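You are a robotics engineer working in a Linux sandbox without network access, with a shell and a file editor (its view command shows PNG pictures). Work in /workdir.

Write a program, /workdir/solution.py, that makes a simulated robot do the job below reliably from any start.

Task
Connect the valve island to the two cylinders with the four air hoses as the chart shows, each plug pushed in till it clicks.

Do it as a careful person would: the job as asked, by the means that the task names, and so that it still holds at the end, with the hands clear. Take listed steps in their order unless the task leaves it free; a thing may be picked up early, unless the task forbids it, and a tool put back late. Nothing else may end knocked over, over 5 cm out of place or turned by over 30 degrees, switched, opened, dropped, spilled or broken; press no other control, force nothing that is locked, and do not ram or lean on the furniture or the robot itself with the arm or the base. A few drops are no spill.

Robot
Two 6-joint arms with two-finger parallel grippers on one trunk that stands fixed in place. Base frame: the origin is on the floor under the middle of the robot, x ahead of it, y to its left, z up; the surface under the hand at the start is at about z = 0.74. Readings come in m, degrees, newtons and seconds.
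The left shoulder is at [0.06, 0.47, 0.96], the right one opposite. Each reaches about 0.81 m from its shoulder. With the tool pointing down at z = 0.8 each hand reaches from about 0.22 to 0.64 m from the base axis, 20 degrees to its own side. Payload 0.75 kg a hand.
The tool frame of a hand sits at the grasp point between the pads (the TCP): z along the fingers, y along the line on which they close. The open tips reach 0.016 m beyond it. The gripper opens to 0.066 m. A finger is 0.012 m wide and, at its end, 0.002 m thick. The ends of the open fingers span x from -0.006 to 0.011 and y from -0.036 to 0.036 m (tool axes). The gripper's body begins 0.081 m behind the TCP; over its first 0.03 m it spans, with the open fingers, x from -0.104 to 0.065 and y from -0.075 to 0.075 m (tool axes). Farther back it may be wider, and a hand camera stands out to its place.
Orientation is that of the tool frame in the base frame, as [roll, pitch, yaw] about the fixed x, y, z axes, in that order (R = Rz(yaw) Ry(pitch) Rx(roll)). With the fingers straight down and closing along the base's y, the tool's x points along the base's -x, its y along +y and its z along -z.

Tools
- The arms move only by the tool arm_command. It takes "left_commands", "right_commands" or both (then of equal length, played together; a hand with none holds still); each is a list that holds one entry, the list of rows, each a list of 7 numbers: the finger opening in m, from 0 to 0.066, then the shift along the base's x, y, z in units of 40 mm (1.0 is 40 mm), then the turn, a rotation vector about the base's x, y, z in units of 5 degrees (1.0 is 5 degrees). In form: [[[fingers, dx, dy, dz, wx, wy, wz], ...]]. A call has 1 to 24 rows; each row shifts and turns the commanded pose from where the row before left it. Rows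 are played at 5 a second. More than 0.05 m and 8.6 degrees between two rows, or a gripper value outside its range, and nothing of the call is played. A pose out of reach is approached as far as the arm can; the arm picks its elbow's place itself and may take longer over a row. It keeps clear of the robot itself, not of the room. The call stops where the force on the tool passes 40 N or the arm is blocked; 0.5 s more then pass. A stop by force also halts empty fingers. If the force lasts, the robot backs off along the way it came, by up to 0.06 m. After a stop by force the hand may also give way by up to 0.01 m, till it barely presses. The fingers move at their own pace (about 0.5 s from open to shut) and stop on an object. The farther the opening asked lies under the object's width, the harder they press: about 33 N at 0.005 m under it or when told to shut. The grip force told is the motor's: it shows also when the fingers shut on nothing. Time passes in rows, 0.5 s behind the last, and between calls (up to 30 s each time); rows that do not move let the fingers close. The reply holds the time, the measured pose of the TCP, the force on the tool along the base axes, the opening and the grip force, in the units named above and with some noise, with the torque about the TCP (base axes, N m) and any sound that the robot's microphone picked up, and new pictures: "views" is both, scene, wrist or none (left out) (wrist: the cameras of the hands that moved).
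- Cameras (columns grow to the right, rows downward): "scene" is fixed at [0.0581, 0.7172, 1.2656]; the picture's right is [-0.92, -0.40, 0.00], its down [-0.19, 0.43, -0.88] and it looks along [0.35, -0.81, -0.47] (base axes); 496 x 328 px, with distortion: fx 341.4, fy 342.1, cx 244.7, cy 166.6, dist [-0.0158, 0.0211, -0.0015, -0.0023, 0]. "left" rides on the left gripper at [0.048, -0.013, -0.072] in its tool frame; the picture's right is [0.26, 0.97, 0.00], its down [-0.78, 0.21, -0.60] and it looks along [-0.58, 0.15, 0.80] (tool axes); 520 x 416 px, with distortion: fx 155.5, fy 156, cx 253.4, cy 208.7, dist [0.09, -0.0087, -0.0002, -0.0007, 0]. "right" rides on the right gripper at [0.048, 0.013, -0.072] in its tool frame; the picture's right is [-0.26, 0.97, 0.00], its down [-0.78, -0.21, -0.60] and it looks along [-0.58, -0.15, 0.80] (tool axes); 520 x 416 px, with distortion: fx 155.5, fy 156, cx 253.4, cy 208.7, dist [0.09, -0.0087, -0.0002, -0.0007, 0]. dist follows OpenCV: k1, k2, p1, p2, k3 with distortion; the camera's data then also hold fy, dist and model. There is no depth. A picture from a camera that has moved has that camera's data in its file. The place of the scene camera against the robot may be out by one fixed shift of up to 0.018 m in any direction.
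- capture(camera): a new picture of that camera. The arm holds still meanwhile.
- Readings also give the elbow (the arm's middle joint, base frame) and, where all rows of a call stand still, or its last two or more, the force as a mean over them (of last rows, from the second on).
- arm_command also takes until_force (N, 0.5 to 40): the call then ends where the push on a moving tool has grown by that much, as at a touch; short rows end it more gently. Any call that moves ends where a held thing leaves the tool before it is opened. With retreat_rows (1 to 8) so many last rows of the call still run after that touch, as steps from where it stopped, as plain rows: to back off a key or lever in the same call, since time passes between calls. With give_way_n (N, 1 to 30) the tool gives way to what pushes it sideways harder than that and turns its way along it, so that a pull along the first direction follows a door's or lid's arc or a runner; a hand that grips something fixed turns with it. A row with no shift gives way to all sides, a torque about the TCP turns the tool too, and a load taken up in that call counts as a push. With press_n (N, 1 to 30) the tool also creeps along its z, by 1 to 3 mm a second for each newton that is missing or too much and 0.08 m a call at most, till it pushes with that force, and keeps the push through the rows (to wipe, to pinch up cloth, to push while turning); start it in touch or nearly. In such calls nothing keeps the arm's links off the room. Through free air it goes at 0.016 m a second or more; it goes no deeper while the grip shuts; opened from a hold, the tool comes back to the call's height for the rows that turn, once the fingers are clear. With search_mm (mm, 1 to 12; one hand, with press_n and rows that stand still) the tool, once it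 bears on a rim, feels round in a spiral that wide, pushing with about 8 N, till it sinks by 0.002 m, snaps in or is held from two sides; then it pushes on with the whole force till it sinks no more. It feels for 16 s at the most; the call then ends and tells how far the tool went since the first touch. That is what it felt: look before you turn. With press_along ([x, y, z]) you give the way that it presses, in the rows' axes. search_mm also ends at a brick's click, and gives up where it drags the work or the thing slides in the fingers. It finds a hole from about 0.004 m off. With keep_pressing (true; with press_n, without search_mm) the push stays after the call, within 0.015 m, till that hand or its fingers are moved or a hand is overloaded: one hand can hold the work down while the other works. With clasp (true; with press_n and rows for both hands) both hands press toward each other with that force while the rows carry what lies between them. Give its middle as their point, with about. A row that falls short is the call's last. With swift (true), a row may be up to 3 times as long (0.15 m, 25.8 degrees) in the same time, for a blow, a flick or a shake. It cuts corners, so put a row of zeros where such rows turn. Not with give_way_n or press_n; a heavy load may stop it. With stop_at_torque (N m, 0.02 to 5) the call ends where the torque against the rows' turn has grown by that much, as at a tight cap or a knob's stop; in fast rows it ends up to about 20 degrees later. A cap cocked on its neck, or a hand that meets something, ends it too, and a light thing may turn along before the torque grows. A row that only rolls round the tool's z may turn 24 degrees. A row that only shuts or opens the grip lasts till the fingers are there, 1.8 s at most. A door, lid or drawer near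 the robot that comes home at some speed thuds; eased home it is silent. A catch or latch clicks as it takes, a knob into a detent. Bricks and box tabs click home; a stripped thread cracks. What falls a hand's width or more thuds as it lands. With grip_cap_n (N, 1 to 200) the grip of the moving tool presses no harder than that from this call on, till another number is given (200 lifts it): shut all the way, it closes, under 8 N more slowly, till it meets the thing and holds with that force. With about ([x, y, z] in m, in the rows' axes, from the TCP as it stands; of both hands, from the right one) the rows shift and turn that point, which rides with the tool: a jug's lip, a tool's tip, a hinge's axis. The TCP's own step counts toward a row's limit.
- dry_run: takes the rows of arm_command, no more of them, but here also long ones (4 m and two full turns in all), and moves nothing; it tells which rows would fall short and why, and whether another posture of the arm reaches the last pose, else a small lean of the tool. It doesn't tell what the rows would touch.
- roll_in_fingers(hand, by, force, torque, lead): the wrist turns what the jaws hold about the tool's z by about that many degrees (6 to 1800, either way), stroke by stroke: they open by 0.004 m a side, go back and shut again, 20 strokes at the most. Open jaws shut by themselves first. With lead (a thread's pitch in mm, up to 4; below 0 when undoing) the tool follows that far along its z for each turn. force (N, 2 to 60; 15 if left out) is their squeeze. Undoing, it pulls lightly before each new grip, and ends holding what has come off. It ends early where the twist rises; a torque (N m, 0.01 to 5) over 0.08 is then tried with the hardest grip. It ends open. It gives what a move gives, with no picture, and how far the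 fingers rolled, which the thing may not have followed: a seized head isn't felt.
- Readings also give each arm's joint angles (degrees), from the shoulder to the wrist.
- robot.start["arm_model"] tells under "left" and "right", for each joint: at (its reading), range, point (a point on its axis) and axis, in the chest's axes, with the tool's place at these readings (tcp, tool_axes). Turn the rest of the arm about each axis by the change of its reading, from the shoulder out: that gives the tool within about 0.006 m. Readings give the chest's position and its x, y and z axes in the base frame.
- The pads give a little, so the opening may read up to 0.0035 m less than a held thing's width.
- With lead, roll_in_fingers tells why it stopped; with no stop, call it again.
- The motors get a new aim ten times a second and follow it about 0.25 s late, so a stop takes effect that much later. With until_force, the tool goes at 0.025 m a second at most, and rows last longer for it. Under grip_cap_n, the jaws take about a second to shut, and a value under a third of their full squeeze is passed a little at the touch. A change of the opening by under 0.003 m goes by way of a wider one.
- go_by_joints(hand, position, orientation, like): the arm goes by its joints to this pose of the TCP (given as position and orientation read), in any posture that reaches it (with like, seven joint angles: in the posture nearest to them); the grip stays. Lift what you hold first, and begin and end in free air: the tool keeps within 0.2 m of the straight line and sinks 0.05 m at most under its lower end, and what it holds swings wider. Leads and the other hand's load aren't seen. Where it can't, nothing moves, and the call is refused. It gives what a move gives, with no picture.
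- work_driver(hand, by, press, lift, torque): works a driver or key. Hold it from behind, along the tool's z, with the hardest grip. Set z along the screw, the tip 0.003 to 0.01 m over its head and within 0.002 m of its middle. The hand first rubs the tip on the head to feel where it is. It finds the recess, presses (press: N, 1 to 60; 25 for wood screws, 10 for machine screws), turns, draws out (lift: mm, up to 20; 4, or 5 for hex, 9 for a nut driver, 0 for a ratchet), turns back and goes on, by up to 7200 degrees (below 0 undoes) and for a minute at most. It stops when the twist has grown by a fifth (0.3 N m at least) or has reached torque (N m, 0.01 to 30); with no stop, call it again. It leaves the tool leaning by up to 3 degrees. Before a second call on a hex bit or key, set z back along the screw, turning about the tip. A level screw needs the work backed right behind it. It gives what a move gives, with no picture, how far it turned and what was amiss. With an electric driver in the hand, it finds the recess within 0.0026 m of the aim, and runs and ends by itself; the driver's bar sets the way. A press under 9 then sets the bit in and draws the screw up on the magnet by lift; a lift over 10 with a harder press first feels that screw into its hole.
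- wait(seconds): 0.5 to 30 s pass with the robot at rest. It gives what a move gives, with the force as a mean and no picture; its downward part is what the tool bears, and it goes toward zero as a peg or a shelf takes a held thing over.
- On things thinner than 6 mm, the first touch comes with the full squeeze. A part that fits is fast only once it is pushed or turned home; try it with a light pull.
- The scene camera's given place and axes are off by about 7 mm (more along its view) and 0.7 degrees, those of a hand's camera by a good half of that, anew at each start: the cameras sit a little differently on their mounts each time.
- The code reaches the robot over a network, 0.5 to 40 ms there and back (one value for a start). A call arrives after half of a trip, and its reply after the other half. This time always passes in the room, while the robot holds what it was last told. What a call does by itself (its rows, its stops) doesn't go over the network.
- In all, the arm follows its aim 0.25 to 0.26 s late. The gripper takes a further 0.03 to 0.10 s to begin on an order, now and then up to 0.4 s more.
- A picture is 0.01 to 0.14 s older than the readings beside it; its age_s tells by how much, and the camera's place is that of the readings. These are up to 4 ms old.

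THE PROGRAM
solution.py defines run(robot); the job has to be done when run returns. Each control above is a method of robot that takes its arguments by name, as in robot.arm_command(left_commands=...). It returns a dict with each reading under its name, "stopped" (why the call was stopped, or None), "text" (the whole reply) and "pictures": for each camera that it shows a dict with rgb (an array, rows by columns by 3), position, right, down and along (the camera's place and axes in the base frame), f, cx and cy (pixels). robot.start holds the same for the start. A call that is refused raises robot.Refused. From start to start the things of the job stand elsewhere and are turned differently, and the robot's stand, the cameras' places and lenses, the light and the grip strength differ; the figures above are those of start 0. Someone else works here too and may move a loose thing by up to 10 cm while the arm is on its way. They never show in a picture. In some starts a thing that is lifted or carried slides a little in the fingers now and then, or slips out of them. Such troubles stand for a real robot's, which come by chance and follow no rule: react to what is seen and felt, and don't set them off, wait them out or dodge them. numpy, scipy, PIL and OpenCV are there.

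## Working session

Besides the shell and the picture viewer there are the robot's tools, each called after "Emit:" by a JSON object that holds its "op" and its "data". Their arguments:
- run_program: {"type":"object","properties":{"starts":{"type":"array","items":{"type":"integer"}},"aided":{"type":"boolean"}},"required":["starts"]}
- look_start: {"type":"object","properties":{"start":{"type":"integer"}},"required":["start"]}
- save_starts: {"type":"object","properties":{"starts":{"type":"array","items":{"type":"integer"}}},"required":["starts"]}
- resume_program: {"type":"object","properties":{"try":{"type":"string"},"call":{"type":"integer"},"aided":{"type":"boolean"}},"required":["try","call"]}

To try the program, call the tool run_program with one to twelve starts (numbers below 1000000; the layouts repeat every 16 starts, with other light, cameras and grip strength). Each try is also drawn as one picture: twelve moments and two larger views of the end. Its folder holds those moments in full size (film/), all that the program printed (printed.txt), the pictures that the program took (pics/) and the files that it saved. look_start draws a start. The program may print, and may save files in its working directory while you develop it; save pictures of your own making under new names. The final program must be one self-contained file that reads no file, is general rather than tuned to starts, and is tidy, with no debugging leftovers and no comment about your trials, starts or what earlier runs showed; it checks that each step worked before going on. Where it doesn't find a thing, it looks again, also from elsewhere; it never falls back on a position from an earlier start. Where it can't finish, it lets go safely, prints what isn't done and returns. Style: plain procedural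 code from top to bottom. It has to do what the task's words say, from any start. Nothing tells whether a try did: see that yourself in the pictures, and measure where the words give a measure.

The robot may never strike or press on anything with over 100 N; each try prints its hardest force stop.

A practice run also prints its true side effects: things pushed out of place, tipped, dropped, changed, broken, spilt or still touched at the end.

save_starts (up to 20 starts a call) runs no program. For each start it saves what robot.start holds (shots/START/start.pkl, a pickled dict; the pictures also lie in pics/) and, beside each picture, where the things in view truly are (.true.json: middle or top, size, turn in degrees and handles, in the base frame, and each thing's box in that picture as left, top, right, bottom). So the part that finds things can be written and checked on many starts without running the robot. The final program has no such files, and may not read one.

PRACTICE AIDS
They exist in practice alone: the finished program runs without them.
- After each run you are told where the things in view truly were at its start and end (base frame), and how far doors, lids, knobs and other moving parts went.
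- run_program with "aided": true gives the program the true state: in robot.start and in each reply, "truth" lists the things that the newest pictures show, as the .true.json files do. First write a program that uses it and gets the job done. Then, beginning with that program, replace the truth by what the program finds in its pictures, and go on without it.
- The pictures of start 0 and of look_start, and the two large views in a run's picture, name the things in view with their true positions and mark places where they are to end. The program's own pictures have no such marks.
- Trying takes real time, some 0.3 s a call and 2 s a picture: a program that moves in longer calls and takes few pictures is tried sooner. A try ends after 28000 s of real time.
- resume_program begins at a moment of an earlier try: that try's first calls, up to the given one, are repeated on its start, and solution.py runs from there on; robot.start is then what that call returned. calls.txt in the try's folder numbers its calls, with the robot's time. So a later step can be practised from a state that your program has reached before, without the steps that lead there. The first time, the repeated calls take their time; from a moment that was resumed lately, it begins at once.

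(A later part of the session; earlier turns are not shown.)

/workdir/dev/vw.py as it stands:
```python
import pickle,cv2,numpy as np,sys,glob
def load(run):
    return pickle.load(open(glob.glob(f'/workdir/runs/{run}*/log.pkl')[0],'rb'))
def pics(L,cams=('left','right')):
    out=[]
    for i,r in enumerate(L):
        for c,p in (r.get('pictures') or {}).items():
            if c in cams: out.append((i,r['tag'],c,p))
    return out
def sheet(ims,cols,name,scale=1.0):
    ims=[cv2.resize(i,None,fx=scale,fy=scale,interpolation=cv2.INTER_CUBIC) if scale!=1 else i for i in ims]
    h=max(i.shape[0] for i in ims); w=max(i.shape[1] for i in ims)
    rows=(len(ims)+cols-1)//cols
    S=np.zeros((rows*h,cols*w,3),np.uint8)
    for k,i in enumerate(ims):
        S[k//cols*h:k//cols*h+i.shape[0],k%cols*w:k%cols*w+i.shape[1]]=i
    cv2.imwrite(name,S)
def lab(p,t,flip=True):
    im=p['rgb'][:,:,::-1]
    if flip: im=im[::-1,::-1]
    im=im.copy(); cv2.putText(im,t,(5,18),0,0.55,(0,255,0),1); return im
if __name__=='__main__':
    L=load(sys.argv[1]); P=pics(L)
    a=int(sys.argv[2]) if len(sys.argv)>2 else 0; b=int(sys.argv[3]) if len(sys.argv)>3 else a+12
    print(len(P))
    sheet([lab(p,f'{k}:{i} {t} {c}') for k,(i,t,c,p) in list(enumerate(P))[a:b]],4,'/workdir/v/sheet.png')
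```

```bash
cd /workdir; cat solution.py; python - <<'E'
import pickle,collections
d=pickle.load(open('runs/019_start0/dry.pkl','rb'))
print(len(d)); 
ks=list(d)
print(ks[0], d[ks[0]])
import re
g=collections.defaultdict(dict)
for k,v in d.items():
    g[k[:4]][k[4:]]=v
for k in g:
    print(k)
    ys=sorted({a for a,b in g[k]}); xs=sorted({b for a,b in g[k]})
    print('   y\\x ', xs)
    for y in ys:
        row=[]
        for x in xs:
            t=g[k][(y,x)]
            m=re.search(r'short by ([\d.]+) m and ([\d.]+)',t)
            row.append(('%3d/%2d%s'%(float(m.group(1))*1000,float(m.group(2)),'B' if 'body' in t else '?')) if m else '   ok  ')
        print('  ',y,' '.join(row))
E
```

```text
"""Connects a valve island to two cylinders with four push-in air hoses.

Each hand works from its own camera: it finds the rig and the plugs, picks a plug off
the table, measures how the plug sits in the fingers, lines it up with its port and
pushes it in till it snaps.  Lengths are in metres, angles in radians unless named.
"""
import cv2
import numpy as np
from scipy.ndimage import map_coordinates
from scipy.spatial.transform import Rotation

MM = 0.001
DEG = np.pi / 180
X, Y, Z = np.eye(3)
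HANDS = ("left", "right")
SIDE = {"left": 1, "right": -1}
TABLE = 0.74

# The rig's own frame: x into the port faces, y to the left, z up from the table.
PORT_Y = {"GATE IN": 0.330, "GATE OUT": 0.180, "1A": 0.066, "1B": 0.026,
          "2A": -0.026, "2B": -0.066, "PUSHER OUT": -0.180, "PUSHER IN": -0.330}
PORT_Z = 0.048

# The chart, as colour, valve port and cylinder port.  The inner valve ports come first,
# since the fingers need room beside them.
CHART = [("blue", "2A", "GATE OUT"), ("yellow", "1B", "PUSHER IN"),
         ("blue", "1A", "PUSHER OUT"), ("yellow", "2B", "GATE IN")]


def check(condition, trouble):
    """Ends the present attempt when a step has not worked."""
    if not condition:
        raise RuntimeError(trouble)


# ---------------------------------------------------------------- geometry

def turn(vector):
    return Rotation.from_rotvec(vector).as_matrix()


def turn_between(start, end):
    return Rotation.from_matrix(end @ start.T).as_rotvec()


def unit(v):
    return v / np.maximum(np.linalg.norm(v, axis=-1, keepdims=True), 1e-12)


def wrap(angle):
    return (angle + np.pi) % (2 * np.pi) - np.pi


def attitude(yaw=0.0, tilt=0.0, roll=0.0):
    """Tool axes: fingers down, tipped forward by tilt, rolled about the forward line."""
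    return turn(yaw * Z) @ turn(roll * X) @ turn(-tilt * Y) @ np.diag([-1.0, 1.0, -1.0])


def read_pose(reply, hand):
    axes = Rotation.from_euler("xyz", reply[hand + "_orientation"], degrees=True)
    return np.array(reply[hand + "_position"], float), axes.as_matrix()


def run(robot):
    import pickle
    p0, R0 = read_pose(robot.start, "left"); out = {}
    for tilt, roll in ((19, 0), (19, 15), (19, 30), (19, -15), (0, 0)):
      for yaw in (90, 60, 120):
        if yaw != 90 and (tilt, roll) not in ((19, 0), (19, 15)): continue
        for z in (0.75, 0.84):
            for y in (0.08, 0.15, 0.22, 0.30, 0.38, 0.46):
                for x in (0.28, 0.26, 0.24, 0.22, 0.20, 0.18):
                    R = attitude(yaw * DEG, tilt * DEG, roll * DEG)
                    row = [0.03, *((np.array([x, y, z]) - p0) / 0.04), *(turn_between(R0, R) / (5 * DEG))]
                    r = robot.dry_run(left_commands=[[[float(v) for v in row]]])
                    out[tilt, roll, yaw, z, y, x] = r["text"]
    pickle.dump(out, open("dry.pkl", "wb"))
    print(r)
648
(19, 0, 90, 0.75, 0.08, 0.28) every row is in reach
(19, 0, 90, 0.75)
   y\x  [0.18, 0.2, 0.22, 0.24, 0.26, 0.28]
   0.08  88/27B  71/23B  53/17B  17/ 6B    ok      ok  
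   0.15  86/27B  69/23B  52/17B  16/ 6B    ok      ok  
   0.22  89/27B  72/23B  53/17B  17/ 6B    ok      ok  
   0.3  97/27B  79/23B  59/17B  19/ 6B    ok      ok  
   0.38 110/27B  90/23B  68/17B  22/ 6B    ok      ok  
   0.46 126/27B 104/23B  78/17B  25/ 5B    ok      ok  
(19, 0, 90, 0.84)
   y\x  [0.18, 0.2, 0.22, 0.24, 0.26, 0.28]
   0.08  11/ 5B  11/ 5B    ok      ok      ok      ok  
   0.15  11/ 5B  10/ 5B    ok      ok      ok      ok  
   0.22  12/ 5B  11/ 5B    ok      ok      ok      ok  
   0.3  13/ 5B  13/ 5B    ok      ok      ok      ok  
   0.38  16/ 5B  16/ 5B    ok      ok      ok      ok  
   0.46  63/15B  39/ 9B   9/ 2B    ok      ok      ok  
(19, 0, 60, 0.75)
   y\x  [0.18, 0.2, 0.22, 0.24, 0.26, 0.28]
   0.08  84/18B  69/15B  53/12B  32/ 7B  10/ 2B    ok  
   0.15  83/18B  67/15B  52/12B  31/ 7B  10/ 2B    ok  
   0.22  84/18B  69/15B  54/12B  32/ 7B  10/ 2B    ok  
   0.3  92/18B  76/15B  59/12B  35/ 7B  11/ 2B    ok  
   0.38 105/18B  86/15B  68/12B  40/ 7B  14/ 2B    ok  
   0.46 120/18B 102/15B  84/13B  53/ 8B  14/ 2B    ok  
(19, 0, 60, 0.84)
   y\x  [0.18, 0.2, 0.22, 0.24, 0.26, 0.28]
   0.08  12/ 3B  11/ 3B    ok      ok      ok      ok  
   0.15  11/ 3B  11/ 3B    ok      ok      ok      ok  
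   0.22  12/ 3B  11/ 3B    ok      ok      ok      ok  
   0.3  14/ 3B  13/ 3B    ok      ok      ok      ok  
   0.38  19/ 4B  16/ 3B    ok      ok      ok      ok  
   0.46  70/12B  49/ 8B  29/ 5B    ok      ok      ok  
(19, 0, 120, 0.75)
   y\x  [0.18, 0.2, 0.22, 0.24, 0.26, 0.28]
   0.08  87/35B  64/26B  38/16B  20/ 9?  16/ 7?  12/ 6?
   0.15  85/35B  63/26B  37/16B  13/ 6?   7/ 3?   4/ 2?
   0.22  88/35B  65/26B  38/16B   4/ 2?    ok      ok  
   0.3  96/35B  71/26B  42/16B    ok      ok      ok  
   0.38 109/35B  81/26B  48/16B    ok      ok      ok  
   0.46 126/35B  93/26B  56/16B    ok      ok      ok  
(19, 0, 120, 0.84)
   y\x  [0.18, 0.2, 0.22, 0.24, 0.26, 0.28]
   0.08  27/14?  23/12?  19/11?  15/ 9?  11/ 7?   8/ 5?
   0.15  21/11?  17/10?  13/ 8?   9/ 6?   5/ 3?    ok  
   0.22  16/ 8?  10/ 6?   6/ 3?    ok      ok      ok  
   0.3  12/ 5B  11/ 5B    ok      ok      ok      ok  
   0.38  14/ 5B  14/ 5B    ok      ok      ok      ok  
   0.46  57/18B  31/10B    ok      ok      ok      ok  
(19, 15, 90, 0.75)
   y\x  [0.18, 0.2, 0.22, 0.24, 0.26, 0.28]
   0.08  84/25B  61/18B  32/10B    ok      ok      ok  
   0.15  82/25B  60/18B  32/10B    ok      ok      ok  
   0.22  84/25B  62/18B  33/10B    ok      ok      ok  
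   0.3  92/25B  68/18B  36/10B    ok      ok      ok  
   0.38 104/25B  77/18B  41/10B    ok      ok      ok  
   0.46 119/24B  88/18B  47/10B    ok      ok      ok  
(19, 15, 90, 0.84)
   y\x  [0.18, 0.2, 0.22, 0.24, 0.26, 0.28]
   0.08    ok      ok      ok      ok      ok      ok  
   0.15    ok      ok      ok      ok      ok      ok  
   0.22    ok      ok      ok      ok      ok      ok  
   0.3    ok      ok      ok      ok      ok      ok  
   0.38    ok      ok      ok      ok      ok      ok  
   0.46  60/14B  30/ 7B    ok      ok      ok      ok  
(19, 15, 60, 0.75)
   y\x  [0.18, 0.2, 0.22, 0.24, 0.26, 0.28]
   0.08  78/16B  59/13B  39/ 8B    ok      ok      ok  
   0.15  77/16B  58/13B  37/ 8B    ok      ok      ok  
   0.22  78/16B  60/13B  39/ 8B    ok      ok      ok  
   0.3  85/16B  64/13B  43/ 9B    ok      ok      ok  
   0.38  97/16B  73/13B  50/ 9B    ok      ok      ok  
   0.46 111/16B  85/13B  57/ 9B    ok      ok      ok  
(19, 15, 60, 0.84)
   y\x  [0.18, 0.2, 0.22, 0.24, 0.26, 0.28]
   0.08    ok      ok      ok      ok      ok      ok  
   0.15    ok      ok      ok      ok      ok      ok  
   0.22    ok      ok      ok      ok      ok      ok  
   0.3    ok      ok      ok      ok      ok      ok  
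   0.38   9/ 2B    ok      ok      ok      ok      ok  
   0.46  60/10B  33/ 6B    ok      ok      ok      ok  
(19, 15, 120, 0.75)
   y\x  [0.18, 0.2, 0.22, 0.24, 0.26, 0.28]
   0.08  82/33B  50/20B   4/ 2B    ok      ok      ok  
   0.15  80/33B  48/20B   4/ 2B    ok      ok      ok  
   0.22  82/33B  50/20B   4/ 2B    ok      ok      ok  
   0.3  90/33B  55/20B   5/ 2B    ok      ok      ok  
   0.38 102/33B  63/20B   5/ 2B    ok      ok      ok  
   0.46 118/33B  73/21B   6/ 2B    ok      ok      ok  
(19, 15, 120, 0.84)
   y\x  [0.18, 0.2, 0.22, 0.24, 0.26, 0.28]
   0.08   3/ 2?    ok      ok      ok      ok      ok  
   0.15    ok      ok      ok      ok      ok      ok  
   0.22    ok      ok      ok      ok      ok      ok  
   0.3    ok      ok      ok      ok      ok      ok  
   0.38    ok      ok      ok      ok      ok      ok  
   0.46  55/18B  21/ 7B    ok      ok      ok      ok  
(19, 30, 90, 0.75)
   y\x  [0.18, 0.2, 0.22, 0.24, 0.26, 0.28]
   0.08  78/23B  45/14B    ok      ok      ok      ok  
   0.15  76/23B  44/14B    ok      ok      ok      ok  
   0.22  78/23B  46/14B    ok      ok      ok      ok  
   0.3  86/23B  52/14B    ok      ok      ok      ok  
   0.38  97/23B  59/14B    ok      ok      ok      ok  
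   0.46 110/23B  67/14B    ok      ok      ok      ok  
(19, 30, 90, 0.84)
   y\x  [0.18, 0.2, 0.22, 0.24, 0.26, 0.28]
   0.08    ok      ok      ok      ok      ok      ok  
   0.15    ok      ok      ok      ok      ok      ok  
   0.22    ok      ok      ok      ok      ok      ok  
   0.3    ok      ok      ok      ok      ok      ok  
   0.38    ok      ok      ok      ok      ok      ok  
   0.46  60/14B  29/ 7B    ok      ok      ok      ok  
(19, -15, 90, 0.75)
   y\x  [0.18, 0.2, 0.22, 0.24, 0.26, 0.28]
   0.08  95/30B  81/26B  67/22B  46/16B  34/12B    ok  
   0.15  92/30B  79/26B  65/22B  45/16B  33/12B    ok  
   0.22  95/30B  82/26B  67/22B  47/16B  35/12B   7/ 2?
   0.3 104/30B  89/26B  74/22B  51/16B  39/12B  13/ 4?
   0.38 118/30B 101/26B  86/23B  59/16B  44/12B  20/ 5?
   0.46 135/30B 117/26B  99/23B  71/16B  52/12B  29/ 7?
(19, -15, 90, 0.84)
   y\x  [0.18, 0.2, 0.22, 0.24, 0.26, 0.28]
   0.08  21/ 9B  15/ 6B    ok      ok      ok      ok  
   0.15  21/ 9B  14/ 6B   4/ 2?    ok      ok      ok  
   0.22  22/ 9B  15/ 6B   4/ 2?    ok      ok      ok  
   0.3  25/ 9B  17/ 6B    ok      ok      ok      ok  
   0.38  30/ 9B  22/ 7B    ok      ok      ok      ok  
   0.46  72/18B  54/14B  31/ 8B  11/ 3B    ok      ok  
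(0, 0, 90, 0.75)
   y\x  [0.18, 0.2, 0.22, 0.24, 0.26, 0.28]
   0.08  88/27B  70/21B  49/15B   8/ 3B    ok      ok  
   0.15  86/27B  68/21B  47/15B   8/ 3B    ok      ok  
   0.22  89/27B  71/21B  49/15B   9/ 3B    ok      ok  
   0.3  97/27B  78/21B  54/15B  10/ 3B    ok      ok  
   0.38 110/27B  88/21B  62/15B  11/ 3B    ok      ok  
   0.46 125/27B 100/21B  72/15B  30/ 6B    ok      ok  
(0, 0, 90, 0.84)
   y\x  [0.18, 0.2, 0.22, 0.24, 0.26, 0.28]
   0.08  10/ 4B   9/ 4B    ok      ok      ok      ok  
   0.15   9/ 4B   9/ 4B    ok      ok      ok      ok  
   0.22  10/ 4B   9/ 4B    ok      ok      ok      ok  
   0.3  11/ 4B  11/ 4B    ok      ok      ok      ok  
   0.38  18/ 5B  13/ 4B    ok      ok      ok      ok  
   0.46  64/15B  40/ 9B   6/ 1B    ok      ok      ok  
```

```bash
cd /workdir; ls dev runs | head -100; ls shots | head -30; cat dev/T.py | head -60
```

```text
dev:
T.py
ba0.pkl
ba0.py
ba1.py
build.sh
carve.py
carve2.py
dbg.py
e1.py
e2.py
e3.py
e4.py
e5.py
e6.py
e7.py
e8.py
e9.py
fine.py
fing.py
geo.py
grid.py
hyst.py
hyst2.py
hyst3.py
k1.py
k2.py
kin.py
lib0.py
model0.py
sm.py
stiff.py
stiff2.py
stiff3.py
t1.py
t10.py
t11.py
t12.py
t13.py
t14.py
t2.py
t3.py
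t4.py
t5.py
t6.py
t7.py
t8.py
t9.py
tr.py
vw.py

runs:
002_start9
003_start0
004_start0
005_start0
006_start0
007_start0
007_start5
008_start0
009_start0
010_start0
011_start0
012_start0
013_start0
014_start0
014_start1
014_start2
014_start3
014_start4
014_start5
014_start6
014_start7
015_start10
015_start11
015_start12
015_start13
015_start14
015_start15
015_start8
015_start9
016_start0
017_start0
017_start2
017_start8
018_start0
018_start1
018_start2
018_start8
019_start0
0
1
10
11
12
13
14
15
2
3
4
5
6
7
8
9
import sys,glob,pickle,os
sys.path.insert(0,'/workdir/dev')
from vw import sheet
for f in sorted(glob.glob('/workdir/src/[a-z]_*.py')): exec(compile(''.join(l if not l.rstrip().endswith('#DBG') else '\n' for l in open(f)),f,'exec'))
np.set_printoptions(precision=2,suppress=True,linewidth=200)
def log(run,s=None):
    g=sorted(glob.glob(f'/workdir/runs/{run}_start{"*" if s is None else s}/log.pkl'))[0]; return pickle.load(open(g,'rb'))
def survey(s): return log('01[45]',s)
def show(view,marks=None,sup=None,box=None,s=2,g=0.7,text='',pts=None):
    im=view['lens']['rgb'][::-1,::-1,::-1]; H,W=im.shape[:2]
    x0,y0,x1,y1=box or (0,0,W,H)
    im=(255*(im[y0:y1,x0:x1]/255.)**g).astype(np.uint8)
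    im=cv2.resize(im,None,fx=s,fy=s,interpolation=cv2.INTER_CUBIC)
    def P(p): return (int(round(((W-1-p[0]-x0+.5)*s-.5)*16)),int(round(((H-1-p[1]-y0+.5)*s-.5)*16)))
    if marks is not None:
        for i,p in enumerate(project(view,marks[:,:3])):
            c=(0,255,0) if sup is None else (255,0,255) if np.isnan(sup[i]) else (0,int(255*min(1,sup[i]*1.5)),int(255*(1-sup[i])))
            cv2.circle(im,P(p),16 if s<3 else 20,c,-1,cv2.LINE_AA,4)
    if pts is not None:
        for p in pts: cv2.circle(im,P(p),64,(0,0,255),1,cv2.LINE_AA,4)
    cv2.putText(im,text,(4,14),0,.45,(0,255,255),1); return im
def marked(L,tags=None,lo=0,hi=9999):
    for i,r in enumerate(L):
        for m in r.get('marks',[]):
            if (tags is None or m['tag'] in tags) and lo<=i<=hi:
                v=make_view(r,m['hand']); v['eye']=m['eye']; hide_fingers(v); yield i,m,v
def draw(i,m,v,box=None,s=1,bare=False):
    if 'marks' in m: mk,su=m['marks'],m['support']
    elif 'support' in m: mk,su=seen_from(RIG_MARKS,*m['pose']),m['support']
    else: mk=su=None
    return show(v,None if bare else mk,su,box=box,s=s,text=f"{i} {m['tag']} {m['hand']}")

class FakeRobot: pass
def fake(L,i=0):
    r=FakeRobot(); r.start=L[0]; c=new_cell(r); c['reply']=L[i]; return c
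```

View /workdir/start0/pics/000_scene.png

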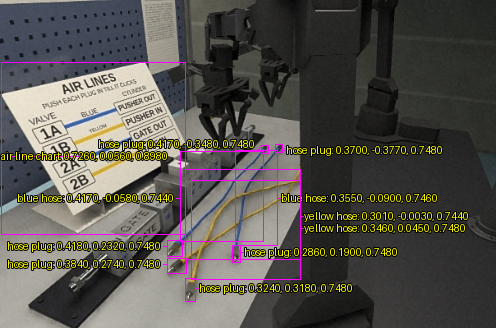

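```bash
cd /workdir; ls shots/0 shots/0/pics; python - <<'E'
import json,glob,numpy as np
for s in range(16):
    T={}
    for f in sorted(glob.glob(f'shots/{s}/pics/*.true.json')):
        j=json.load(open(f))
        j=j if isinstance(j,list) else j.get('things',j)
        for t in j:
            c=t.get('centre') or t.get('middle') or t.get('top')
            T[(t['name'],tuple(c))]=t
    if s==0: print(list(T.values())[:3])
    print(s, [ (k[0][:8],k[1][:2]) for k in T if 'plug' not in k[0] and 'hose' not in k[0]])
    print('    ', sorted([(round(k[1][0]*1000),round(k[1][1]*1000),round(t.get('yaw',0))) for k,t in T.items() if 'plug' in k[0]],key=lambda p:(p[1]>0,p[0])))
E
```

```text
shots/0:
pics
start.pkl

shots/0/pics:
000_left.json
000_left.png
000_left.true.json
000_right.json
000_right.png
000_right.true.json
000_scene.json
000_scene.png
000_scene.true.json
[{'name': 'blue hose', 'centre': [0.417, -0.058, 0.744], 'corners': [[0.417, -0.325, 0.748], [0.418, 0.209, 0.748], [0.418, 0.209, 0.748], [0.417, -0.325, 0.748]], 'top_z': 0.748, 'box': [180, 151, 263, 241]}, {'name': 'hose plug', 'centre': [0.418, 0.232, 0.748], 'size': [0.018, 0.016, 0.048], 'yaw': 0.0, 'tilt': 90, 'foot_top_z': [0.74, 0.756], 'box': [167, 240, 182, 256]}, {'name': 'hose plug', 'centre': [0.417, -0.348, 0.748], 'size': [0.018, 0.016, 0.048], 'yaw': 180.0, 'tilt': 90, 'foot_top_z': [0.74, 0.756], 'box': [261, 145, 268, 153]}]
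0 [('air line', (0.726, 0.056))]
     [(222, -194, 133), (260, -285, -177), (370, -377, 171), (417, -348, 180), (286, 190, 21), (324, 318, 20), (384, 274, -14), (418, 232, 0)]
1 [('air line', (0.732, -0.072))]
     [(277, -249, -176), (320, -266, -178), (357, -206, 176), (432, -388, -175), (238, 330, 4), (302, 313, 2), (394, 372, -5), (410, 190, -5)]
2 []
     [(291, -310, 176), (365, -218, -179), (410, -97, 174), (469, -205, -179), (331, 268, -4), (360, 362, 1), (422, 371, 18), (476, 479, -3)]
3 []
     [(295, -130, 163), (375, -193, -177), (432, -255, -180), (443, -149, -180), (348, 386, 0), (405, 439, -10), (433, 325, 0), (441, 432, 1)]
4 []
     [(237, -194, 147), (367, -309, -172), (409, -333, -177), (422, -198, 180), (281, 265, 7), (337, 362, -1), (374, 246, 3), (426, 382, 0)]
5 []
     [(330, -172, -177), (349, -250, 179), (371, -221, 156), (451, -316, 180), (300, 407, 3), (352, 330, 0), (447, 263, -6), (472, 337, 9)]
6 []
     [(237, -191, 179), (328, -370, -179), (342, -214, 177), (431, -317, -180), (244, 389, -1), (314, 210, 1), (367, 365, -2), (428, 263, 0)]
7 []
     [(288, -106, 175), (352, -184, 180), (423, -291, 179), (476, -210, 179), (342, 472, -3), (427, 389, -13), (440, 364, -7), (486, 283, -9)]
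8 [('air line', (0.749, -0.047))]
     [(265, -268, -177), (309, -196, 163), (384, -164, -171), (424, -228, 179), (231, 311, 3), (317, 412, 6), (377, 348, 10), (412, 372, 0)]
9 []
     [(318, -193, -178), (383, -127, 179), (393, -300, 169), (441, -241, -180), (300, 387, 2), (442, 337, -5), (479, 444, -7), (501, 268, 1)]
10 []
     [(311, -197, 175), (371, -267, -178), (449, -340, -180), (486, -116, -179), (262, 289, 33), (367, 381, -6), (444, 240, 0), (479, 464, 1)]
11 []
     [(278, -273, 177), (415, -327, -178), (432, -233, -179), (476, -457, -176), (307, 306, -3), (399, 252, 2), (424, 347, 1), (444, 122, 1)]
12 [('air line', (0.732, -0.046))]
     [(263, -270, -177), (372, -277, 176), (399, -366, -164), (434, -289, -177), (234, 310, 3), (280, 199, 13), (305, 296, 19), (399, 290, 3)]
13 []
     [(311, -305, -179), (427, -251, 178), (430, -380, -170), (474, -352, -177), (303, 275, 1), (329, 191, 10), (403, 219, 24), (459, 329, -2)]
14 []
     [(278, -410, -178), (342, -317, -178), (373, -440, 177), (411, -456, -179), (263, 170, 2), (371, 121, -6), (419, 256, -5), (434, 137, -3)]
15 [('air line', (0.749, -0.097))]
     [(282, -373, -179), (337, -214, 174), (402, -380, -180), (434, -127, -132), (238, 383, -1), (282, 207, 0), (399, 201, 0), (399, 362, -6)]
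```

```bash
cd /workdir; ls runs/018_start1 runs/018_start1/film; cat runs/018_start1/printed.txt | head -20; cat dev/tr.py dev/sm.py dev/k2.py; ls v
```

```text
runs/018_start1:
calls.txt
film
film.png
log.pkl
pics
printed.txt
solution.py
trace.txt

runs/018_start1/film:
00_0s.png
01_25s.png
02_44s.png
03_67s.png
04_91s.png
05_116s.png
06_137s.png
07_175s.png
08_218s.png
09_272s.png
10_319s.png
11_390s.png
Setback: the hose's other end was not found
Setback: the hose's other end was not found
Setback: a plug was no longer where it had been seen
Setback: a plug was no longer where it had been seen
Setback: a plug was no longer where it had been seen
Setback: a plug was no longer where it had been seen
Setback: a plug was no longer where it had been seen
Setback: a plug was no longer where it had been seen
Setback: a plug was no longer where it had been seen
Setback: a plug was no longer where it had been seen
Setback: a plug was no longer where it had been seen
Setback: a plug was no longer where it had been seen
Setback: a plug was no longer where it had been seen
Setback: a plug was no longer where it had been seen
Not connected: GATE IN, 1A, 1B, 2B, PUSHER OUT, PUSHER IN
calls 238 real 669 s
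# tr.py run start lo hi [maxlen]: trace with weak detections dropped
import sys,re
a=sys.argv; lo,hi=int(a[3]),int(a[4]); skip=a[5].split(',') if len(a)>5 else []
for l in open(f'/workdir/runs/{a[1]}_start{a[2]}/trace.txt'):
    m=re.match(r'\[(\d+)\]',l)
    if m and lo<=int(m[1])<=hi and not any(k in l for k in skip):
        l=re.sub(r' [by]\([^)]*q(0\.\d|1\.[0-5]) m[^)]*\)','',l.rstrip()); l=re.sub(r' +',' ',l).replace('[ ','[').replace(' ]',']')
        l=l.replace('(the readings are from after the stop); the commanded pose is now the measured one','').replace('the force on the tool passed its limit at','')
        print(l[:230])
# sm.py run start lo hi [tags] [box] [scale] [cols]
exec(open('/workdir/dev/T.py').read())
a=sys.argv[1:]+[None]*8; L=log(a[0],a[1]); box=eval(a[5]) if a[5] else None
sheet([draw(i,m,v,box,float(a[6] or 1),a[8]) for i,m,v in marked(L,a[4].split(',') if a[4] and a[4]!='all' else None,int(a[2]),int(a[3]))],int(a[7] or 3),'/workdir/v/a.png')
exec(open('/workdir/dev/T.py').read())
np.set_printoptions(precision=1,suppress=True,linewidth=200)
run,s,h,lo,hi=sys.argv[1:6]; L=log(run,s)
for i in range(int(lo),int(hi)+1):
    r=L[i]
    if r.get('shot'): continue
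    c=fake(L,i); a=c[h]; q=joints_now(a); qa=inverse(a,r['aims'][h],q); _,J=forward(a,q)
    W=np.r_[r[h+'_contact_force'],r[h+'_moment']]
    print(i,'t%.1f'%r['time_s'],'p',np.array(r[h+'_position'])*1000,'dp',(r['aims'][h][0]-r[h+'_position'])*1000,'lag',(qa-q)/DEG,'tau',-J.T@W,'F',W[:3],(r['stopped'] or '')[:60][28:])
a.png
b.png
s0.png
s11.png
s2.png
s9.png
scenes.png
sheet.png
sheet1.png
w9.png
z.png
```

View /workdir/runs/018_start1/film.png

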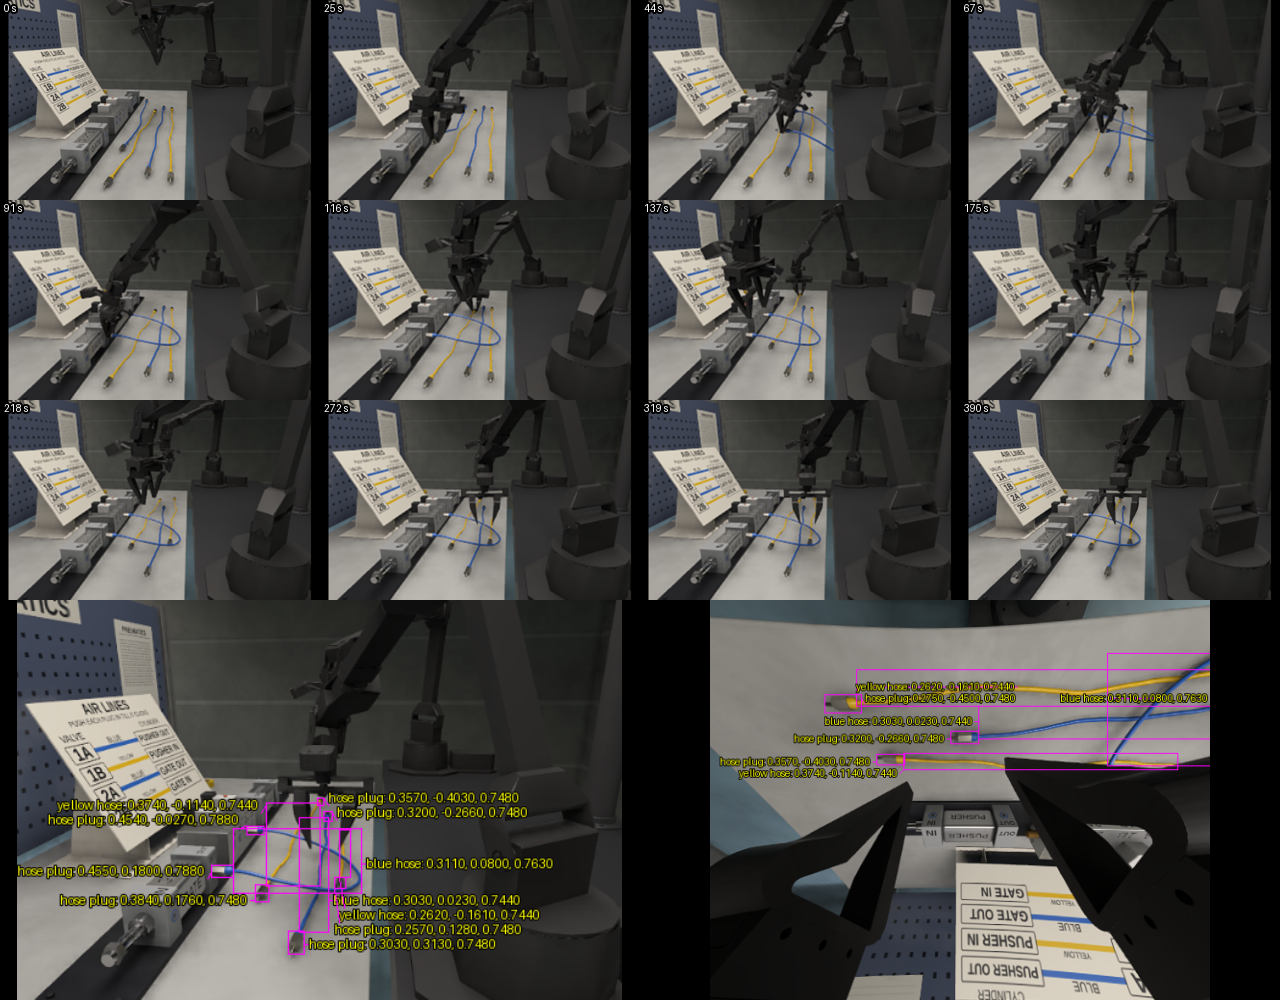

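```bash
cd /workdir; python dev/tr.py 018 1 0 90 sees
```

```text
[1] left eye [41.6 -14.8 -74.8] rig [-140.8 185.6 195.1] 0.997 4.86
[1] right eye [48.7 11.6 -75.6] rig [-138.1 -159.1 196.7] 0.995 6.15
[3] left take blue [-54.7 200.8 7.3] 85 room [30. 30.]
[6] above [0. -0.6 17.9] F[-6 5 3]
[7] down [0.1 -0.3 -0.2] F[-1 0 8]
[9] shut [-0.2 -0.7 -0.1] F[3 -2 -1] 0.0165
[9] grasped [0.8 -0. 9.6]
[14] pull 0.025 [24.7 0.5] 1
[16] pull 0.05 [25.] 0
[18] pull 0.075 [25. 100.] 0
[20] pull 0.1 [26.1 0.5] 1
[22] pull 0.125 [0.4 27.9] 2
[23] right take blue [-54.2 -249.2 7.9] -84.4 room [30. 30.]
[26] above [-0.4 -0. 17.8] F[-5 -4 2]
[27] down [0.3 0.4 1.3] F[-7 -3 8]
[29] shut [0.9 -0.2 1.5] F[3 1 1] 0.0166
[29] grasped [2.2 -0. 11.2]
[33] right held [1.2 -0.2 10.3] tilt 14.7 yaw -1.0 roll -1 boot 0.80 metal 0.80 tip 1.70 w 16.6
[33] try 2A 0 0 roll 0
[34] rig [0.6 -4.6 -4.9] [-0.5 -0.7 -0.9] edge 0.997 ring 0 all [99, 165]
[36] rig [-0.4 0.2 -0.1] [-0.1 0.1 0.1] edge 0.997 ring 0.723 all [104]
[39] rig [0.4 -0. -0.3] [-0.1 -0.1 -0.1] edge 0.994 ring 0.6 all [127]
[39] seen [-6.9 0.1 -0.9] TRUE [458. 0. 0.6] yaw 0 pitch -1
[43] ready [-3.8 -0. -0.1]
[44] touch [2.2 0.4 -1.]
[45] push 5 [4.8 0.5 -1.1] F[-13 -10 -1] 0.0166 False
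[46] push 8 [8.3 0.4 -1.1] F[-14 -6 -3] 0.0166 False
[47] TRUE [473. -0.6 -0.4] yaw 1 pitch -1
[48] push 11 [10.1 0.6 -1.3] F[-13 -1 0] 0.0166 False
[49] push 14 [10.6 0.6 -1.4] F[-21 -7 -1] 0.0165 False
[50] push 16 [14. 0.9 -1.7] F[-30 -15 0] 0.0166 True
[50] RESULT 2A
[54] stopped: stopped in row 2 (right hand):  40 N 
[56] left held [1.9 0.1 9.7] tilt 14.8 yaw 0.5 roll 1 boot 0.91 metal 0.84 tip 1.49 w 16.5
[56] try GATE OUT 0 0 roll -0
[57] rig [1. -3.1 2.1] [-0.7 -1.6 0.4] edge 0.998 ring 0 all [31, 106]
[59] rig [1.8 0.3 0.9] [-0.1 -0. 0.2] edge 0.997 ring 0.593 all [92]
[61] rig [-0.3 -0.3 -0.2] [0. -0.1 0.1] edge 0.997 ring 0.428 all [92]
[61] seen [-8.2 0.4 -0.3] TRUE [458. 0. 0.] yaw 0 pitch 0
[63] ready [-3.3 -0.2 0.1]
[64] touch [0.7 0.2 -0.3]
[65] push 5 [3.2 0.1 -0.7] F[-7 1 1] 0.0165 False
[66] push 8 [5.9 0.1 -0.7] F[-11 4 -1] 0.0165 False
[67] TRUE [472. 0. 0.] yaw 0 pitch 0
[68] push 11 [7.4 0.1 -0.4] F[-16 4 -1] 0.0165 False
[69] push 14 [8.6 0.3 -0.3] F[-18 3 0] 0.0165 False
[70] push 16 [12.8 0.6 -0.4] F[-24 6 2] 0.0166 True
[70] RESULT GATE OUT
[79] right take yellow [-114. -201.3 8.] -93.5 room [30. 30.]
[82] above [-0.5 -0.1 18.2] F[-5 -4 2]
[83] down [1.2 -0.9 1.4] F[-9 -7 12]
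[85] shut [1.2 -1.4 1.9] F[-2 -1 -1] 0.0166
[85] grasped [3.3 -0. 11.]
[90] pull 0.025 [22.4] 0
```

```bash
cd /workdir; grep -n "try\|ready" runs/018_start*/trace.txt | sed 's/runs.018_//; s/.trace.txt:[0-9]*://' | awk '{printf "%s | ", $0} /ready/{print ""}' | cut -c1-200 | head -50
```

```text
start0[30]  try 2A 0 0 roll 0 | start0[41]   ready [-5.4 -1.2 -1.1] | 
start0[54]  try GATE OUT 0 0 roll -0 | start0[66]   ready [-2.8  0.3  0.3] | 
start0[78]  try GATE OUT 0 1.3 roll -0 | start0[88]   ready [-3.5  0.1 -0.5] | 
start1[33]  try 2A 0 0 roll 0 | start1[43]   ready [-3.8 -0.  -0.1] | 
start1[56]  try GATE OUT 0 0 roll -0 | start1[63]   ready [-3.3 -0.2  0.1] | 
start2[45]  try 2A 0 0 roll 25 | start2[59]   ready [-4.6 -0.2 -0.1] | 
start2[71]  try 2A 0 1.3 roll 25 | start2[81]   ready [-4.8  0.4 -0.7] | 
start2[93]  try 2A 0 -1.3 roll 25 | start2[106]   ready [-1.4  2.3  2.6] | 
start2[113]  try 2A 1.3 0 roll 25 | start2[130]   ready [-1.7  0.1 -0.2] | 
start2[142]  try 2A -1.3 0 roll 25 | start2[159]   ready [-2.1  0.9  0.3] | 
start2[369]  try 2A 0 0 roll 25 | start2[384]   ready [-3.4 -0.1 -3.5] | 
start2[396]  try 2A 0 1.3 roll 25 | start2[406]   ready [-3.2  1.2  0.5] | 
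start2[413]  try 2A 0 -1.3 roll 25 | start2[421]   ready [-2.9 -0.1 -0.3] | 
start2[433]  try 2A 1.3 0 roll 25 | start2[449]   ready [-1.3  1.7  2.4] | 
start2[456]  try 2A -1.3 0 roll 25 | start2[467]   ready [-4.4 -0.1 -0. ] | 
start8[28]  try 2A 0 0 roll 15 | start8[38]   ready [-3.9 -0.1  0.1] | 
start8[51]  try GATE OUT 0 0 roll -0 | start8[60]   ready [-4.6 -0.1 -0.2] | 
```

```bash
cd /workdir; python dev/tr.py 018 2 45 135 sees,rig; python dev/k2.py 018 2 right 97 110
```

```text
[45] try 2A 0 0 roll 25
[54] seen [-9.1 -0.6 -2.] TRUE [506. 49. -1.] yaw 0 pitch 0
[59] ready [-4.6 -0.2 -0.1]
[60] touch [0.7 -1.2 -0.6]
[61] push 5 [3. 0.2 -0.4] F[-9 -4 1] 0.0164 False
[62] push 8 [6.5 -0. -0.1] F[-13 -5 0] 0.0164 False
[63] TRUE [522. 49.4 0.] yaw 1 pitch 0
[64] push 11 [8. -0.1 -0.4] F[-17 -4 1] 0.0164 False
[65] push 14 [9.3 0.1 -0.5] F[-16 0 2] 0.0163 False
[66] push 16 [10.4 -0.8 -0.6] F[-1 -2 4] 0.0164 False
[67] push 20 [10.7 -1.2 -1.3] F[3 4 6] 0.0163 False
[68] push 24 [10.1 -1.3 -2.2] F[4 4 6] 0.0162 False
[71] try 2A 0 1.3 roll 25
[76] seen [-7.8 -1. -0.2] TRUE [508. 49.4 1.] yaw 1 pitch 0
[81] ready [-4.8 0.4 -0.7]
[82] touch [-0.4 3. 1.5]
[83] push 5 [1.6 -0.4 -0.8] F[8 12 -4] 0.0145 False
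[84] push 8 [5.2 -0.8 0.2] F[-14 -6 -1] 0.0144 False
[85] TRUE [521. 49.8 -0.3] yaw 2 pitch -3
[86] push 11 [7.8 -0.6 -0.] F[-25 -12 1] 0.0144 False
[87] push 14 [8.3 -0.4 -0.1] F[-30 -14 5] 0.0144 False
[88] push 16 [8.7 -1.3 -0.] F[2 0 6] 0.0144 False
[89] push 20 [8.9 -1.4 -0.6] F[6 5 5] 0.0144 False
[90] push 24 [9.4 -1.2 0.3] F[-3 -3 12] 0.0144 False
[93] try 2A 0 -1.3 roll 25
[101] seen [-6.4 0.6 0.4] TRUE [510. 49.6 -1.6] yaw -1 pitch 1
[106] ready [-1.4 2.3 2.6]
[107] touch [-1. 5.6 1.3]
[108] push 5 [-1. 5.1 0.3] F[3 11 -2] 0.0144 False
[109] push 8 [-1. 5.3 0.3] F[1 12 -3] 0.0144 False
[110] TRUE [515. 54. -0.6] yaw 0 pitch 1
[113] try 2A 1.3 0 roll 25
[125] seen [-5.2 2.5 2.6] TRUE [511. 54. 2.8] yaw 0 pitch 2
[130] ready [-1.7 0.1 -0.2]
[131] touch [-0.5 0.3 -0.1]
[132] push 5 [5.8 -0.9 -0.1] F[-13 -10 2] 0.0144 False
[133] push 8 [8. -0.6 -0.2] F[-22 -15 3] 0.0144 False
[134] TRUE [524. 49.6 -0.2] yaw -1 pitch 2
[135] push 11 [9.7 -0.6 -0.1] F[-26 -15 5] 0.0144 False
97 t136.1 p [473.3  22.1 792.6] dp [ 2.3  8.4 38. ] lag [-0.  -2.4 -2.5  1.4  3.5 -0.4] tau [ 0.2 -3.  -1.3  0.1 -0.   0.1] F [ 1.2  0.9 -5.3] 
99 t137.2 p [486.   21.4 794.3] dp [-1.2  5.3 17.6] lag [ 0.1 -0.4 -2.8  1.2  3.9 -0.3] tau [-0.3 -0.4 -2.4  0.  -1.8  0. ] F [-8.1 -8.7  2.2] 
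100 t138.2 p [486.1  20.9 792.6] dp [-1.9  7.3 18.3] lag [ 0.3 -0.3 -3.1  0.8  3.8 -0.2] tau [-0.3 -1.  -2.9 -0.  -2.2  0. ] F [-7.9 -8.6  1.9] 
102 t139.1 p [490.6  22.5 794.6] dp [-1.   5.  17.3] lag [ 0.1 -0.3 -3.1  0.8  4.1 -0.3] tau [-0.1 -1.1 -2.8 -0.  -1.9 -0. ] F [-7.6 -8.4  1.2] 
103 t140.0 p [490.7  22.6 794.6] dp [-1.1  5.  16.9] lag [ 0.1 -0.2 -3.2  0.9  4.2 -0.5] tau [ 0.  -0.5 -2.4  0.  -1.8 -0. ] F [-7.4 -8.5  2. ] 
104 t140.9 p [490.8  22.5 794.6] dp [-1.5  5.5 17.1] lag [ 0.1 -0.2 -3.2  1.2  4.2 -0.6] tau [ 0.3 -0.3 -2.4  0.  -1.8 -0. ] F [-7.5 -9.2  2.4] 
105 t141.8 p [490.9  22.6 794.6] dp [-1.6  5.6 17.3] lag [ 0.1 -0.2 -3.1  1.3  4.1 -0.7] tau [-0.2 -1.  -2.7 -0.  -1.8 -0. ] F [-7.6 -8.3  1.2] 
106 t142.8 p [491.   22.6 794.6] dp [-1.8  5.7 17.3] lag [ 0.1 -0.3 -3.1  1.3  4.1 -0.8] tau [ 0.  -0.3 -1.9 -0.  -1.5 -0. ] F [-6.3 -7.3  1.9] 
107 t144.3 p [491.5  25.6 793.5] dp [ 7.4 -0.6 19.3] lag [-0.8 -0.4 -3.   1.   3.6 -0.4] tau [-1.  -1.5 -3.5 -0.  -2.4  0.1] F [-11.  -10.4   1.3] 
108 t147.0 p [491.5  25.1 792.3] dp [ 25.5 -13.1  38.7] lag [-2.6 -2.4 -2.6  0.5  3.4 -0.1] tau [-3.2  0.3  1.9 -0.6  1.3  0.1] F [ 3.  10.6 -1.6] 
109 t148.9 p [491.4  25.3 792.3] dp [ 37.7 -23.   41.3] lag [-3.8 -2.3 -3.1  0.1  3.8 -0.1] tau [-4.7 -0.5  1.3 -1.   1.   0.1] F [ 1.2 11.8 -2.6] 
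```

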